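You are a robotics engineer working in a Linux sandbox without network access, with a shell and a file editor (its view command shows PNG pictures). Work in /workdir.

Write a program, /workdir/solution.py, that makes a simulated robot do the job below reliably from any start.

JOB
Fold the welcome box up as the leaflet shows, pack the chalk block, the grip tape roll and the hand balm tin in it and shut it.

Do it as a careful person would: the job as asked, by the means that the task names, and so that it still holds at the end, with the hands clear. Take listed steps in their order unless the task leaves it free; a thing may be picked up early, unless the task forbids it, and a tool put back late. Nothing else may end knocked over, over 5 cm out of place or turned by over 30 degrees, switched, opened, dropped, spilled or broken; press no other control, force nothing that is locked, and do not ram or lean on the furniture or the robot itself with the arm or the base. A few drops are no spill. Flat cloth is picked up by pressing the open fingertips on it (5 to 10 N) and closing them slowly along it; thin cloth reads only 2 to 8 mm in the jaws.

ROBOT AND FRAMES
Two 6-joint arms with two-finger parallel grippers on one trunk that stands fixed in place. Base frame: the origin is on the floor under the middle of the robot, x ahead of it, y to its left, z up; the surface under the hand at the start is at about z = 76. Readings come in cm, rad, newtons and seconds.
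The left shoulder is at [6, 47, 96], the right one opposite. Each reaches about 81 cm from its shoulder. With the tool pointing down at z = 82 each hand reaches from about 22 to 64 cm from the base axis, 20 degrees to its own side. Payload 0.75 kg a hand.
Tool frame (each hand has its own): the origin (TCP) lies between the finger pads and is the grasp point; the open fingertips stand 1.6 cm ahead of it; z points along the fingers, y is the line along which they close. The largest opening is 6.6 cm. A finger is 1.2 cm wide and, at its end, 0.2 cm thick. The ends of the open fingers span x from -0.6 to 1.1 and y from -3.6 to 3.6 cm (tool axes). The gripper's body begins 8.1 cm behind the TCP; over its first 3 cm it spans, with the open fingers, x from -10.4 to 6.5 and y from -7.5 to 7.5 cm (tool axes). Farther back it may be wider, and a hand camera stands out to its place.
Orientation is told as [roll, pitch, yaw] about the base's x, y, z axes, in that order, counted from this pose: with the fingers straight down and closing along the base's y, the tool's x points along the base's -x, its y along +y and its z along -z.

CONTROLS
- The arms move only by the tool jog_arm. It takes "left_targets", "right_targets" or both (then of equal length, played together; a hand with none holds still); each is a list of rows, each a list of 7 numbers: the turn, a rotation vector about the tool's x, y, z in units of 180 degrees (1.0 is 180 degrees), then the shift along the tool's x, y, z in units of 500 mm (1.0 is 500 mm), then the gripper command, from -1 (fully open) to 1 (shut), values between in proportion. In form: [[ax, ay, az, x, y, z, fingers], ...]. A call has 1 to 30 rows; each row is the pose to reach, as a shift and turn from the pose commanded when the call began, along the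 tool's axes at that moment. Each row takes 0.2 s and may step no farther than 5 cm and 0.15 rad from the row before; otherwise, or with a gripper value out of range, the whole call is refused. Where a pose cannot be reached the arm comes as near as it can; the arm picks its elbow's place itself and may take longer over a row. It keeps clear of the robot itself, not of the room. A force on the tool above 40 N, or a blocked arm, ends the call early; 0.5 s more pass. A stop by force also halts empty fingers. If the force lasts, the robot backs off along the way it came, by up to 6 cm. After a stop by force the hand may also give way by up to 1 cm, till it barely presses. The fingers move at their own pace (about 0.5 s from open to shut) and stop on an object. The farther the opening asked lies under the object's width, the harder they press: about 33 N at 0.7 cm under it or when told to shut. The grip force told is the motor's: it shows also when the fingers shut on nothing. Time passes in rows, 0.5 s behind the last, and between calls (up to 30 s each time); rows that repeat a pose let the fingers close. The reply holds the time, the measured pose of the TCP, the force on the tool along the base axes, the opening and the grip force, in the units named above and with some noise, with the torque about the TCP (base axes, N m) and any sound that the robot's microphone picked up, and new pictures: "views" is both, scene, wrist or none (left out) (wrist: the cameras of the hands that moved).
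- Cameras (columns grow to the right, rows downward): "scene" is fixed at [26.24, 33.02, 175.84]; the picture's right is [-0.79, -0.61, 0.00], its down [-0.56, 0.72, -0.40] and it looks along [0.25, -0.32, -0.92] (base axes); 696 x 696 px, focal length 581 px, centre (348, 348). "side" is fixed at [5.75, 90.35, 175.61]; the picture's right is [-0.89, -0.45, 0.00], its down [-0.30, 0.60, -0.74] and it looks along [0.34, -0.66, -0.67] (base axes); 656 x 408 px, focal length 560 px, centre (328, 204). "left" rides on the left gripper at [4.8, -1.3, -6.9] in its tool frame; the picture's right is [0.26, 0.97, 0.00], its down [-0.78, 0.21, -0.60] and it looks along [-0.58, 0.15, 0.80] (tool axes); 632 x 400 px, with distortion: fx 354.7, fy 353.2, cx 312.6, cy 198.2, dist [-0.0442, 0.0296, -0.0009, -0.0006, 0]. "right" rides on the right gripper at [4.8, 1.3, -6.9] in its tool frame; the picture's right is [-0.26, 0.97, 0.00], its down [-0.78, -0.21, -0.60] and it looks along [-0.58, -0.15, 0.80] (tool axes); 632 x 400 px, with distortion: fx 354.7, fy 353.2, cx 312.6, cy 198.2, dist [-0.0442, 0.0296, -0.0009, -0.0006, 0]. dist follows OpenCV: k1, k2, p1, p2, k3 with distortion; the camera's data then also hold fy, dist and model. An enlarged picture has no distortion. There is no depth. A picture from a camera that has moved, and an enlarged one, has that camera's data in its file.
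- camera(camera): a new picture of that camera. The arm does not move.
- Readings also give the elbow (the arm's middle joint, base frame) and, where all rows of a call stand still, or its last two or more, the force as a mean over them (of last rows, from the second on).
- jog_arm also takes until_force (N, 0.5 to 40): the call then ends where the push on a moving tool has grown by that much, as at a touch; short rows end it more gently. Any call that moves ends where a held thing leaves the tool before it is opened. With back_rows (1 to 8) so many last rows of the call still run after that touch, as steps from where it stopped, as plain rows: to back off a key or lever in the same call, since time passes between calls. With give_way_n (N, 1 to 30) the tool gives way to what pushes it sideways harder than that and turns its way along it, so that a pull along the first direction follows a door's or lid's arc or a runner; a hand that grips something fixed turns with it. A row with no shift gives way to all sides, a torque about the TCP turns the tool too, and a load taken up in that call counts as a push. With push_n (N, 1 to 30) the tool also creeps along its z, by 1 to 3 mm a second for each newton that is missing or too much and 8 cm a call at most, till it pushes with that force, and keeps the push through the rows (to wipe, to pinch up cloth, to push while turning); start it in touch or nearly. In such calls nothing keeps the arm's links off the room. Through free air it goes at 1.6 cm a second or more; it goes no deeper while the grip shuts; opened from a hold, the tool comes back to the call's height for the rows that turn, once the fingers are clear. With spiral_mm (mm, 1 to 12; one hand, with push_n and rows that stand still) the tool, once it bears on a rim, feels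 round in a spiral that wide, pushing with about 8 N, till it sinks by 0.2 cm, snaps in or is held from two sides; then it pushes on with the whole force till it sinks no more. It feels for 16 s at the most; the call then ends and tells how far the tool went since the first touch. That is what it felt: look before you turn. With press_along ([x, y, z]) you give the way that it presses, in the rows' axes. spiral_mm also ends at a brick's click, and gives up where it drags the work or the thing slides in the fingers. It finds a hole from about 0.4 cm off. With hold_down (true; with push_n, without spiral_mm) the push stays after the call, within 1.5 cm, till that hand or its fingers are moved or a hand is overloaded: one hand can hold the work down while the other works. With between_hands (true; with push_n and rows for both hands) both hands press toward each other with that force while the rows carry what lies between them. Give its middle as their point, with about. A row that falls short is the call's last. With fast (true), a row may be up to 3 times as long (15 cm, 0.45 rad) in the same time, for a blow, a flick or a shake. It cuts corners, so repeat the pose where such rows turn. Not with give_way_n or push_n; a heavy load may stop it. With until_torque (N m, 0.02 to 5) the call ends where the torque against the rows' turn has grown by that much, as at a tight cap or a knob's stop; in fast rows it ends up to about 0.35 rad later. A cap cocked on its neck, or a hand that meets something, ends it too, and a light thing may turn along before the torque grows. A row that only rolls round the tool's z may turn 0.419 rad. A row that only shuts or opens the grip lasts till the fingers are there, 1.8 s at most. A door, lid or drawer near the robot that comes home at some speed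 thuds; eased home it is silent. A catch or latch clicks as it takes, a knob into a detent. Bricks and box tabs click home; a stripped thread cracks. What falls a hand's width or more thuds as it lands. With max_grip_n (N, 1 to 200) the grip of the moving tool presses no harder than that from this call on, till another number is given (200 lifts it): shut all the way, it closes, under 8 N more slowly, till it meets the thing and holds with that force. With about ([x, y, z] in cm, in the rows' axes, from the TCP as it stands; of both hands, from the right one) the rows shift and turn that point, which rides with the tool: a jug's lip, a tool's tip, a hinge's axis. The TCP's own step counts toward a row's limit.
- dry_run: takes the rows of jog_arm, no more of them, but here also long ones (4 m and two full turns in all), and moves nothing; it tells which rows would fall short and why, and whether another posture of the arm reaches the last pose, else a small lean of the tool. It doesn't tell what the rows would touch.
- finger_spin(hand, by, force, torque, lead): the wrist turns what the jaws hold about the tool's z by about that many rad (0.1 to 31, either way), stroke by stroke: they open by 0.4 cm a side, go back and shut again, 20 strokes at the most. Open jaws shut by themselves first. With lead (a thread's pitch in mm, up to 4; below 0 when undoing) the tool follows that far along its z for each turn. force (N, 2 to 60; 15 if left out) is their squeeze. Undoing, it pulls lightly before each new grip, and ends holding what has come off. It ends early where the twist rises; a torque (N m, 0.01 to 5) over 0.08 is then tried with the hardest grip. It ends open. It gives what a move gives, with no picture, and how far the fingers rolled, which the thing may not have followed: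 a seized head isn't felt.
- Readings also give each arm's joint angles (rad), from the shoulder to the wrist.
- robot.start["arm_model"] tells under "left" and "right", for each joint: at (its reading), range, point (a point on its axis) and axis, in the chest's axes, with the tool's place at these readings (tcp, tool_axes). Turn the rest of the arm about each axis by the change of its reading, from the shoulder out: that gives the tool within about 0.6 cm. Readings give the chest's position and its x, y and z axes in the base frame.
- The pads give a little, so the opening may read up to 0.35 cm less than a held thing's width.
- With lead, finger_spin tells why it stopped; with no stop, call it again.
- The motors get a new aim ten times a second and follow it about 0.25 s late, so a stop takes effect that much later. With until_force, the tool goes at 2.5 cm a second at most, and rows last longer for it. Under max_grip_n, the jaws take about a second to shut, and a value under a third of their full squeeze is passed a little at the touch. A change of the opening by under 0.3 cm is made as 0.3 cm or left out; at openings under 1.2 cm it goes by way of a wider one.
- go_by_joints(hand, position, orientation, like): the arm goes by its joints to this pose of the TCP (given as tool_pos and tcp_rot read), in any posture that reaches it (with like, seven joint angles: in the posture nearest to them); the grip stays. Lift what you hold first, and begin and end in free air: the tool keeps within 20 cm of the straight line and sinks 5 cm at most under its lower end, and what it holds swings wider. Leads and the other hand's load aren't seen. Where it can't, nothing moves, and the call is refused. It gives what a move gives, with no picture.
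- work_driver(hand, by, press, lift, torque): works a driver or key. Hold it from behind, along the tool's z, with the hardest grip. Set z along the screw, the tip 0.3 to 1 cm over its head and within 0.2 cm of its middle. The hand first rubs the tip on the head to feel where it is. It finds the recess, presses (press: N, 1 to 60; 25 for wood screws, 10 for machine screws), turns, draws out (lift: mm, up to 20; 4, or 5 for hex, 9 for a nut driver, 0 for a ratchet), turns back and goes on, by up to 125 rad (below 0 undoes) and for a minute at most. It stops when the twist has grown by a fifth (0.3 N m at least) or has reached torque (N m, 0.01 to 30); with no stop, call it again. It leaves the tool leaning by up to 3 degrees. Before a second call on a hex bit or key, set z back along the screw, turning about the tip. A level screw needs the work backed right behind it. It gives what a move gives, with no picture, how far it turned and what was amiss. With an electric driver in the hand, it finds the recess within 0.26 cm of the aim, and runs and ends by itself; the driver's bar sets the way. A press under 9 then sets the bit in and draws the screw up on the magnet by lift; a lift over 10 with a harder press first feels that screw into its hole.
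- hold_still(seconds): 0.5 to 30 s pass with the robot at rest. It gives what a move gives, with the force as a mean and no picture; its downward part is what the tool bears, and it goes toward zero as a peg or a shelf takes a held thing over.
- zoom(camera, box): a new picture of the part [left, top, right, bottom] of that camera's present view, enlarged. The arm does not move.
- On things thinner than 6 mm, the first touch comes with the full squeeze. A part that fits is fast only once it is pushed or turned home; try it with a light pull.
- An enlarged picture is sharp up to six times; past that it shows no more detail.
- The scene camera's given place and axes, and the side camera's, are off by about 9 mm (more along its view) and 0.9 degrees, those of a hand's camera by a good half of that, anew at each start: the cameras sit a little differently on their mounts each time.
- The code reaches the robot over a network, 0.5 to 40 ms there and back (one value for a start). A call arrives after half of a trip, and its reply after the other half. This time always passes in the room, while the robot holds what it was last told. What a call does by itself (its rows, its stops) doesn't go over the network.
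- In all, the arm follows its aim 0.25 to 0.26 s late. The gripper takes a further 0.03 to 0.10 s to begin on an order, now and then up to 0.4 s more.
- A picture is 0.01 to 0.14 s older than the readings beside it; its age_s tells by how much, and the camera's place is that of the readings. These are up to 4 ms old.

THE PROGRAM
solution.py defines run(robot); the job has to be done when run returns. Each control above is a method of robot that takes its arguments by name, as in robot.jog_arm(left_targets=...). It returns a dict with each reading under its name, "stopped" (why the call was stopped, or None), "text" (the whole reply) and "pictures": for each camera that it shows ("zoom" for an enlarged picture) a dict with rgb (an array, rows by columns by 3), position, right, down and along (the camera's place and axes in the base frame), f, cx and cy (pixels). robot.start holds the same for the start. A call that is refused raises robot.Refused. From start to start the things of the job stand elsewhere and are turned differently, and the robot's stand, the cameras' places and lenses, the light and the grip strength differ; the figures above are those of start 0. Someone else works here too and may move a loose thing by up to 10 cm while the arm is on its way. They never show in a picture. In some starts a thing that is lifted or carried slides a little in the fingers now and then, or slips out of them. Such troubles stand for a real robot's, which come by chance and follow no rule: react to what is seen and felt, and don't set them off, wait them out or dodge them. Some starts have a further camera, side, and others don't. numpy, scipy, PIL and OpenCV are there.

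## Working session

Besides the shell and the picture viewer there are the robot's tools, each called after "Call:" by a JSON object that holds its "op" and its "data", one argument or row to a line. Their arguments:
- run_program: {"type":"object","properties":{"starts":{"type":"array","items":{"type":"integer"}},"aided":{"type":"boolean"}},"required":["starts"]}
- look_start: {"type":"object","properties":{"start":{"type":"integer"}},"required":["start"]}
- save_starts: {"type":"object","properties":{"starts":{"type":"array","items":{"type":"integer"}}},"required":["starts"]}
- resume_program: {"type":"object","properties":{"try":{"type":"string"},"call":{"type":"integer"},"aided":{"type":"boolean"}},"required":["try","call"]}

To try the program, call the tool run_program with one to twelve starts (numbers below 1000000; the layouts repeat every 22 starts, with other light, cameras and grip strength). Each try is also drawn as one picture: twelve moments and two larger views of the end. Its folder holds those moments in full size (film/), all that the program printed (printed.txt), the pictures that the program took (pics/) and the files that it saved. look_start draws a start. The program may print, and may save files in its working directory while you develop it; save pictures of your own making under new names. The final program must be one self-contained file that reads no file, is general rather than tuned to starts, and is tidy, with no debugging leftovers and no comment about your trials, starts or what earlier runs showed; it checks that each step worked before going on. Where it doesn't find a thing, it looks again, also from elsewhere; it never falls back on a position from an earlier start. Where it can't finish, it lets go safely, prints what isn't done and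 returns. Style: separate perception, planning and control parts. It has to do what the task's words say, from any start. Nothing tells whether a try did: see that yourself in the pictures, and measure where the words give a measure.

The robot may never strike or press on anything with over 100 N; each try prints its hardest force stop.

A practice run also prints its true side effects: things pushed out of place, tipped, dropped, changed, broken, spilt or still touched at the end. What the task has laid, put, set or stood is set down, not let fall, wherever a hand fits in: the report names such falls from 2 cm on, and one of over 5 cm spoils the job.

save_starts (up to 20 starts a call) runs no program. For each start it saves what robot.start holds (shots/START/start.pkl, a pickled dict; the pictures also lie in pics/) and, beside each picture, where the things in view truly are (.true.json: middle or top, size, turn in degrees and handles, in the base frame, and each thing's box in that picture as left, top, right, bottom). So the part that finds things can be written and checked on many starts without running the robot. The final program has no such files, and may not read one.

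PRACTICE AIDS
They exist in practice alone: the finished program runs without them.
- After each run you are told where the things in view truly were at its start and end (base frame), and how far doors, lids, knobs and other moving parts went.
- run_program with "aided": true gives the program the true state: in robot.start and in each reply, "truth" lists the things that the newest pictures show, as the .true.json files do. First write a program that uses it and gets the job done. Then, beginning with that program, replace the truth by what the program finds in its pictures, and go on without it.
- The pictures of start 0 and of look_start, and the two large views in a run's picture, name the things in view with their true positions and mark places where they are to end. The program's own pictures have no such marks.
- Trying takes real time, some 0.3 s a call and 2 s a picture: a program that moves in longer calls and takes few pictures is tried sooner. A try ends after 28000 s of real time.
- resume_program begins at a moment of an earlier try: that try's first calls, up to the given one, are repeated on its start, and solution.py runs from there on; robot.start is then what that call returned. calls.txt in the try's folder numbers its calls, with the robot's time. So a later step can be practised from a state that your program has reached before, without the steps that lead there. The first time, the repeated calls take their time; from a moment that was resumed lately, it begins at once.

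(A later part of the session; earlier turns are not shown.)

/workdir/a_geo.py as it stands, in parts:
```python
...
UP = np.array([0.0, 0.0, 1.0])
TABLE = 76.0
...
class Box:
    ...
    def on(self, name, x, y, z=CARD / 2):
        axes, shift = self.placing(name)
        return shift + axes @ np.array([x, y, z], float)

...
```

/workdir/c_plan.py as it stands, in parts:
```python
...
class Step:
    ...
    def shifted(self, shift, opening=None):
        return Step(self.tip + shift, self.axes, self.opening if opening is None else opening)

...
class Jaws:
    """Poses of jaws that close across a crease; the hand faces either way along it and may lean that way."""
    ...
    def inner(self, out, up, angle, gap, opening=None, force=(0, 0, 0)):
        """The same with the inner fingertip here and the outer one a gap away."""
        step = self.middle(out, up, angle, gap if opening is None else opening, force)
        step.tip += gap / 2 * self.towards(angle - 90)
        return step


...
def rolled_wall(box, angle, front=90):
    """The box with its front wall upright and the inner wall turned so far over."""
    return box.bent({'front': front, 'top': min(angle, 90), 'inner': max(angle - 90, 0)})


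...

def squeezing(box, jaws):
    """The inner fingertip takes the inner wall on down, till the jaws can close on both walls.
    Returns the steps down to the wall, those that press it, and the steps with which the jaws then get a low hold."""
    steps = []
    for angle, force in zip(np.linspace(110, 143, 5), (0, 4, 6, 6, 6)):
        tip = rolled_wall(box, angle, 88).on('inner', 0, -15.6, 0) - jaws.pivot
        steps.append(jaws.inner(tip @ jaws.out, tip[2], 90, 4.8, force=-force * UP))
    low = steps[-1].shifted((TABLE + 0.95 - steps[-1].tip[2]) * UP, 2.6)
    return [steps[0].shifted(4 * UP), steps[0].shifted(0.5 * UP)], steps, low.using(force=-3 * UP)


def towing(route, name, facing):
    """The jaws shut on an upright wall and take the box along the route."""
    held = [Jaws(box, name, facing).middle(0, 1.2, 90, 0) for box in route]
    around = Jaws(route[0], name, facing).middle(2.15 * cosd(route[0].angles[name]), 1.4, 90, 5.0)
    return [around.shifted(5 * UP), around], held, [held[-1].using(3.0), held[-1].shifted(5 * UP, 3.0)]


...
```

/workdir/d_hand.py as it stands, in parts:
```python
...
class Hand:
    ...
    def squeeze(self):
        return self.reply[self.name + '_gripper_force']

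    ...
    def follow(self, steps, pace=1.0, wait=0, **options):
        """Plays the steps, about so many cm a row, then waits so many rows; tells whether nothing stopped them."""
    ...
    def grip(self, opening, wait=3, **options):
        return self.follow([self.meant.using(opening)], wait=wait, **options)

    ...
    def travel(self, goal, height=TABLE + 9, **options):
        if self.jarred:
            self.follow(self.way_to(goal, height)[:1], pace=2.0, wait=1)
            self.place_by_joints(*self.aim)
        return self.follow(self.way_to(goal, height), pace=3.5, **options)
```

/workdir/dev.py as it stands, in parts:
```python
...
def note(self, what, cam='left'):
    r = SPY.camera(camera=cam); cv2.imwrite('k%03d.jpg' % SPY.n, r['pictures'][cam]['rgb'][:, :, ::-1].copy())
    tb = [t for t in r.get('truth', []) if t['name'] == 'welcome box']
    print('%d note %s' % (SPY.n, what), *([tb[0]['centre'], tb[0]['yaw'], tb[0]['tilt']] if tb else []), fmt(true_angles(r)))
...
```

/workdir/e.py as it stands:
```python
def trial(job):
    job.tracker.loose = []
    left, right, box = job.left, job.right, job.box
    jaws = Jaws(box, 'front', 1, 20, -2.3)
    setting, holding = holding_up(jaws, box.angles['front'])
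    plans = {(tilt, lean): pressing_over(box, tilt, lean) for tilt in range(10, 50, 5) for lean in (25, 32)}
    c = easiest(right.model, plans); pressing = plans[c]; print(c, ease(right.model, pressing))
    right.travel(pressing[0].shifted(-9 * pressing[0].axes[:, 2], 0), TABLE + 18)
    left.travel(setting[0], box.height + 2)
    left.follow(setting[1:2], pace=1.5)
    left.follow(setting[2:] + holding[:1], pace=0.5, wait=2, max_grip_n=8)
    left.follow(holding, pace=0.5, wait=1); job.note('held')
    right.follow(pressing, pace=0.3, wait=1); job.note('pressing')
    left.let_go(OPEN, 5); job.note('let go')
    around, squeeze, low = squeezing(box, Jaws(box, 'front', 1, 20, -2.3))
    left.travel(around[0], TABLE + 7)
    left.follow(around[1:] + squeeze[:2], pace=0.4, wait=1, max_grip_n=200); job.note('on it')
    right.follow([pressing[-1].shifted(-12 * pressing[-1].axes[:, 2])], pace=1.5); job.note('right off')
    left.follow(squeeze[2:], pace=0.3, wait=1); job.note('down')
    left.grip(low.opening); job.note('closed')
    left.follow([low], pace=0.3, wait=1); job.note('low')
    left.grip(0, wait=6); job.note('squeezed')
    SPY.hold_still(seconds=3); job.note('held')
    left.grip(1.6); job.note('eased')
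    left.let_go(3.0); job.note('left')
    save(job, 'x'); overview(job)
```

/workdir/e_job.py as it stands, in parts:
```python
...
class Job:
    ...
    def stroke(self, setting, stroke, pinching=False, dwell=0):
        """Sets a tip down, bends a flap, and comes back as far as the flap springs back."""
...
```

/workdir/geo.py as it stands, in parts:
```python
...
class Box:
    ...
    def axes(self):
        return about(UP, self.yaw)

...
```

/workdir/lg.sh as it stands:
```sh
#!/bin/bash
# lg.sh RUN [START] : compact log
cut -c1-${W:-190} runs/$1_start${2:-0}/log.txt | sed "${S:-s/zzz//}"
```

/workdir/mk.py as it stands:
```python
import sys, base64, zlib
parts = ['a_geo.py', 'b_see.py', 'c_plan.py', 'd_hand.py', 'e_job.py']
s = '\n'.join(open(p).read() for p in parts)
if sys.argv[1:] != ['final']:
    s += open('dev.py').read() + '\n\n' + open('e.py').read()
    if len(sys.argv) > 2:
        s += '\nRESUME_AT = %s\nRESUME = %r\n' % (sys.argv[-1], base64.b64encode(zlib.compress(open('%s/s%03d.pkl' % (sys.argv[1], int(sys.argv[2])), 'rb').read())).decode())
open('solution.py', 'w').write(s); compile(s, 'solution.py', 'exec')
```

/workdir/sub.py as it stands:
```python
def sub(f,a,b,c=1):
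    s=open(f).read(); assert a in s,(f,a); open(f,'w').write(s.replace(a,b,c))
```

```bash
cd /workdir; S='s/[rl]be=[0-9]* *//g' ./lg.sh 052
```

```text
(45, 32) 0.21713383536824918
   318 l lag [0.   0.01 0.01] F [3.9, -0.9, 4.4] w 6.59 gf 0.0
   319 l lag [-0.05  0.2  -0.04] F [-16.8, 12.9, 26.7] w 6.08 gf 1.6
   320 l lag [-0.06  0.03 -0.  ] F [-1.5, 0.2, 28.1] w 5.4 gf 3.4
321 note held [39.6, 22.1, 76.1] 5.0 0 rfe=101 top=72 front=85 rs=80 lfe=102 ls=80 
   323 r lag [-0.1  -0.08 -0.65] F [-3.6, -13.6, 12.5] w 0.0 gf 23.3
324 note pressing [39.6, 22.0, 76.1] 5.0 0 inner=18 rfe=90 top=98 lfe=90 front=87 ls=90 rs=90 
   325 l lag [-0.22 -0.06 -0.04] F [9.3, -4.0, -7.3] w 6.59 gf 0.1
   326 l lag [ 0.01  0.12 -0.03] F [-1.2, -1.2, -8.1] w 6.59 gf 0.1
327 note let go [39.5, 22.1, 76.1] 6.0 0 lfe=90 ls=90 inner=17 top=98 rs=90 front=87 rfe=90 
   329 l lag [ 0.05 -0.18 -0.27] F [-14.6, 9.0, 6.9] w 4.79 gf 0.1
330 note on it [39.5, 22.1, 76.1] 6.0 0 top=98 inner=24 rfe=90 lfe=90 front=88 ls=90 rs=90 
   331 r lag [0.02 0.1  0.05] F [5.0, 14.8, -6.5] w 0.0 gf 22.8
332 note right off [39.4, 21.9, 76.1] 6.0 0 top=98 inner=23 rfe=89 front=88 rs=90 lfe=89 ls=90 
   333 l lag [-0.22  0.22 -1.12] F [-13.0, 10.6, 3.9] w 4.79 gf 0.0
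334 note down [39.4, 22.9, 76.1] 7.0 0 front=51 rfe=82 inner=13 top=91 lfe=82 rs=84 ls=84 
   335 l lag [-0.13  0.1  -1.19] F [-13.6, 11.1, 4.2] w 2.63 gf 1.6
336 note closed [40.4, 24.5, 76.2] 1.0 0 front=46 top=76 rfe=80 inner=9 lfe=79 rs=82 ls=82 
   337 l lag [-0.25  0.18 -0.3 ] F [8.5, -3.3, 13.6] w 2.7 gf 3.3
338 note low [40.4, 24.5, 76.2] 1.0 0 front=47 top=77 rfe=80 inner=9 lfe=79 rs=82 ls=81 
   339 l lag [-0.07  0.17 -0.16] F [-0.9, 1.9, 13.5] w 1.44 gf 30.0
340 note squeezed [40.0, 23.7, 76.2] 4.0 0 front=65 top=46 rfe=83 inner=7 lfe=83 rs=80 ls=79 
342 note held [40.0, 23.6, 76.2] 4.0 0 front=66 top=45 rfe=83 inner=8 lfe=83 rs=80 ls=79 
   343 l lag [-0.12  0.16 -0.41] F [9.8, -6.0, 10.3] w 1.8 gf 10.9
344 note eased [40.0, 23.7, 76.2] 4.0 0 front=62 top=54 rfe=82 inner=6 lfe=82 rs=78 ls=78 
   345 l lag [ 0.   -0.01 -0.15] F [15.2, -9.7, -6.5] w 2.99 gf 0.4
   346 l lag [ 0.09  0.07 -0.12] F [0.0, -0.6, -7.8] w 2.99 gf 0.5
347 note left [41.4, 24.1, 79.4] 7.0 7 top=71 front=45 inner=10 rfe=75 lfe=75 rs=78 ls=78 
== SAVED 347 x
348 over  top=71 front=45 inner=10 rfe=75 lfe=75 rs=78 ls=78 
```

```bash
cd /workdir; python3 - <<'E'
from sub import sub
s=open('c_plan.py').read()
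a=s.index('def squeezing'); b=s.index('def towing')
s=s[:a]+'''def squeezing(box, jaws):
    """The inner fingertip takes the inner wall on down while the outer finger closes in on the front wall.
    Returns the steps down to the wall, and those of the stroke."""
    steps = []
    for angle, clear, force in ((110, 0.5, 0), (118, 0.3, 2), (127, 0.2, 3), (135, 0.15, 3), (142, 0.1, 3), (149, 0.1, 3),
                                (156, 0.1, 3), (162, 0.1, 2)):
        tip = rolled_wall(box, angle, 88).on('inner', 0, -15.35, 0) - jaws.pivot
        steps.append(jaws.inner(tip @ jaws.out, tip[2], 90, 0.25 + clear - tip @ jaws.out, force=-force * UP))
    return [steps[0].shifted(4 * UP, steps[0].opening + 1), steps[0].shifted(0.5 * UP)], steps


'''+s[b:]
open('c_plan.py','w').write(s)
s=open('e.py').read()
a=s.index("    around, squeeze, low"); b=s.index("    left.grip(0, wait=6)")
s=s[:a]+'''    around, squeeze = squeezing(box, Jaws(box, 'front', 1, 20, -2.3))
    left.travel(around[0], TABLE + 7)
    left.follow(around[1:] + squeeze[:2], pace=0.4, wait=1, max_grip_n=200); job.note('on it')
    right.follow([pressing[-1].shifted(-12 * pressing[-1].axes[:, 2])], pace=1.5)
    for step in squeeze[2:]:
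        left.follow([step], pace=0.3, wait=1); job.note('down')
'''+s[b:]
open('e.py','w').write(s)
E
python3 mk.py runs/045_start0 315
```

```text
(no output)
```

Call:
{"op": "resume_program", "data": {
  "try": "045_start0",
  "call": 315,
  "aided": true
}}

```text
start 0: the program ran to its end; ended at 898 s after 38 calls; force stops 0; side effects: none; picture: runs/053_start0/film.png
truly, at the start (base frame, cm): welcome box middle [43.4, 12.1, 76.1], turned -54.0 degrees; chalk block middle [54.4, -19.2, 78.3], turned 165.0 degrees; welcome box inside top [43.6, 12.2, 76.3], turned -54.0 degrees; grip tape roll middle [45.9, -16.3, 78.1], turned 161.0 degrees; hand balm tin middle [37.3, -13.4, 78.1], turned 161.0 degrees; welcome box left front ear middle [29.4, 15.1, 76.1], turned to -0.0 degrees (shut 90.0, open 0.0); welcome box inner wall middle [31.9, 3.6, 76.1], turned to 0.0 degrees (shut 90.0, open 0.0); welcome box wall top middle [33.9, 5.1, 76.1], turned to 0.0 degrees (shut 90.0, open 0.0); goods board middle [45.9, -16.3, 76.4], turned 161.0 degrees; welcome box front wall middle [35.9, 6.6, 76.1], turned to -0.0 degrees (shut 90.0, open 0.0); welcome box right front ear middle [42.1, -2.3, 76.1], turned to -0.0 degrees (shut 90.0, open 0.0); welcome box left side middle [37.0, 20.8, 76.1], turned to 0.0 degrees (shut 90.0, open 0.0); table box left latch middle [58.7, -32.7, 87.9], turned to 148.0 degrees (shut 0.0, open 150.0); welcome box right side middle [49.8, 3.4, 76.1], turned to -0.0 degrees (shut 90.0, open 0.0); welcome box left back ear middle [44.5, 26.3, 76.1], turned to 0.0 degrees (shut 90.0, open 0.0); welcome box back wall middle [51.0, 17.6, 76.1], turned to -0.0 degrees (shut 90.0, open 0.0)
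truly, at the end (base frame, cm): welcome box middle [41.0, 21.7, 76.2], turned 7.0 degrees; chalk block middle [54.4, -19.2, 78.3], turned 165.0 degrees; welcome box inside top [41.0, 21.9, 76.3], turned 7.0 degrees; grip tape roll middle [45.9, -16.3, 78.1], turned 161.0 degrees; hand balm tin middle [37.3, -13.4, 78.1], turned 161.0 degrees; welcome box inner wall middle [41.9, 14.5, 80.6], turned to 31.5 degrees (shut 90.0, open 0.0); welcome box right front ear middle [47.9, 15.5, 78.4], turned to 85.1 degrees (shut 90.0, open 0.0); welcome box wall top middle [42.2, 12.2, 79.8], turned to 82.1 degrees (shut 90.0, open 0.0); welcome box front wall middle [42.0, 13.3, 77.9], turned to 51.8 degrees (shut 90.0, open 0.0); welcome box right side middle [49.7, 22.8, 78.3], turned to 87.4 degrees (shut 90.0, open 0.0); welcome box left front ear middle [35.9, 14.0, 78.4], turned to 85.1 degrees (shut 90.0, open 0.0); welcome box left side middle [32.3, 20.7, 78.3], turned to 87.4 degrees (shut 90.0, open 0.0); welcome box right back ear middle [46.5, 30.1, 78.4], turned to 71.2 degrees (shut 90.0, open 0.0); welcome box back wall middle [39.9, 31.0, 76.2], turned to 0.1 degrees (shut 90.0, open 0.0); welcome box left back ear middle [33.7, 28.5, 78.4], turned to 71.5 degrees (shut 90.0, open 0.0); welcome box lid middle [38.8, 39.7, 76.2], turned to -0.1 degrees (shut 90.0, open 0.0)
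truly, parts that move: welcome box left front ear turns from 90 (shut) to 0 (open) degrees: -0 at the start, -0 to 102.4 on the way, 85.1 at the end; welcome box inner wall turns from 90 (shut) to 0 (open) degrees: 0 at the start, -0.4 to 61.7 on the way, 31.5 at the end; welcome box wall top turns from 90 (shut) to 0 (open) degrees: 0 at the start, 0 to 98.6 on the way, 82.1 at the end; welcome box front wall turns from 90 (shut) to 0 (open) degrees: -0 at the start, -0 to 88.5 on the way, 51.8 at the end; welcome box right front ear turns from 90 (shut) to 0 (open) degrees: -0 at the start, -0 to 101 on the way, 85.1 at the end; welcome box left side turns from 90 (shut) to 0 (open) degrees: 0 at the start, 0 to 90.5 on the way, 87.4 at the end; table box left latch turns from 0 (shut) to 150 (open) degrees: 148 at the start, 148 to 148 on the way, 148 at the end; welcome box right side turns from 90 (shut) to 0 (open) degrees: -0 at the start, -0 to 90.5 on the way, 87.4 at the end
```

```bash
cd /workdir; S='s/[rl]be=[0-9]* *//g' ./lg.sh 053 | tail -n +10
```

```text
327 note let go [39.5, 22.1, 76.1] 5.0 0 lfe=90 ls=90 inner=18 top=98 rs=90 front=87 rfe=90 
   329 l lag [-0.04 -0.01 -0.03] F [2.0, -1.8, 8.5] w 4.0 gf 0.0
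330 note on it [39.5, 22.1, 76.1] 5.0 0 top=98 inner=18 lfe=89 rfe=89 front=87 ls=90 rs=90 
   331 r lag [0.06 0.1  0.1 ] F [5.6, 14.9, -5.8] w 0.0 gf 23.7
   332 l lag [-0.04 -0.13 -0.12] F [-16.2, 9.4, 6.9] w 3.67 gf 0.8
333 note down [39.5, 22.0, 76.1] 6.0 0 top=98 inner=28 rfe=90 front=88 rs=90 lfe=90 ls=90 
   334 l lag [ 0.09 -0.24  0.02] F [-12.8, 8.0, 8.1] w 3.2 gf 5.4
335 note down [39.6, 21.9, 76.1] 6.0 0 top=98 inner=35 rfe=90 front=88 rs=90 lfe=90 ls=90 
   336 l lag [ 0.07 -0.19  0.18] F [-9.8, 6.1, 9.2] w 3.1 gf 1.2
337 note down [39.6, 21.9, 76.1] 6.0 0 inner=38 top=98 rfe=90 front=88 rs=90 lfe=90 ls=90 
  >> 338 stopped in row 2 (left hand): the held thing left the tool; the commanded pose is now the measured one
   338 l lag [0. 0. 0.] F [5.2, -2.0, 1.7] w 2.63 gf 1.8
339 note down [39.7, 22.0, 76.1] 5.0 0 top=98 inner=47 rfe=90 front=88 rs=90 lfe=90 ls=90 
  >> 340 stopped in row 4 (left hand): the held thing left the tool; the commanded pose is now the measured one
   340 l lag [0. 0. 0.] F [5.4, -2.3, 0.8] w 2.41 gf 2.3
341 note down [39.7, 22.0, 76.1] 5.0 0 rfe=90 inner=55 front=88 top=98 rs=90 lfe=90 ls=90 
   342 l lag [0.08 0.03 0.01] F [-15.4, 11.3, 10.3] w 2.16 gf 5.2
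343 note down [39.7, 22.0, 76.1] 5.0 0 rfe=90 inner=59 front=88 top=98 rs=90 lfe=90 ls=90 
   344 l lag [0.09 0.01 0.01] F [-9.8, 7.4, 10.7] w 2.05 gf 30.2
345 note squeezed [39.7, 22.0, 76.1] 5.0 0 rfe=90 inner=61 front=88 top=97 rs=90 lfe=90 ls=90 
347 note held [39.7, 22.0, 76.1] 5.0 0 rfe=90 inner=62 front=88 top=97 rs=90 lfe=90 ls=90 
   348 l lag [ 0.09 -0.01 -0.  ] F [6.2, -3.9, 1.0] w 2.05 gf 20.1
349 note eased [39.7, 22.0, 76.1] 5.0 0 rfe=90 inner=62 front=88 top=96 rs=90 lfe=90 ls=90 
   350 l lag [-0.02  0.09 -0.16] F [-0.5, 1.9, -5.2] w 3.06 gf 0.6
   351 l lag [-0.1   0.09 -0.71] F [-14.7, 9.1, -1.6] w 3.02 gf 0.1
352 note left [41.0, 21.7, 76.2] 7.0 0 inner=32 rfe=85 top=82 front=52 rs=87 lfe=85 ls=87 
== SAVED 352 x
353 over  inner=32 rfe=85 top=82 front=52 rs=87 lfe=85 ls=87 
```

```bash
cd /workdir && ls && wc -l *.py
```

```text
a_geo.py
b_see.py
b_see_old.py
c_plan.py
cal0.py
d_hand.py
dev.py
e.py
e_job.py
fit0.py
fitarm.py
geo.py
lg.sh
lib0.py
lib1.py
mk.py
mk.sh
montage.py
pics
plot.py
rect.py
runs
shots
solution.py
start0
sub.py
t2.py
t3.py
t_find.py
t_log.py
t_obs.py
t_plan.py
t_see.py
top.py
v
   292 a_geo.py
   354 b_see.py
   292 b_see_old.py
   265 c_plan.py
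    32 cal0.py
   133 d_hand.py
   113 dev.py
    25 e.py
   152 e_job.py
    68 fit0.py
    51 fitarm.py
   108 geo.py
    85 lib0.py
   127 lib1.py
     8 mk.py
    17 montage.py
    12 plot.py
    19 rect.py
  1343 solution.py
     2 sub.py
    14 t2.py
     9 t3.py
     6 t_find.py
    14 t_log.py
     7 t_obs.py
    14 t_plan.py
    18 t_see.py
    13 top.py
  3593 total
```

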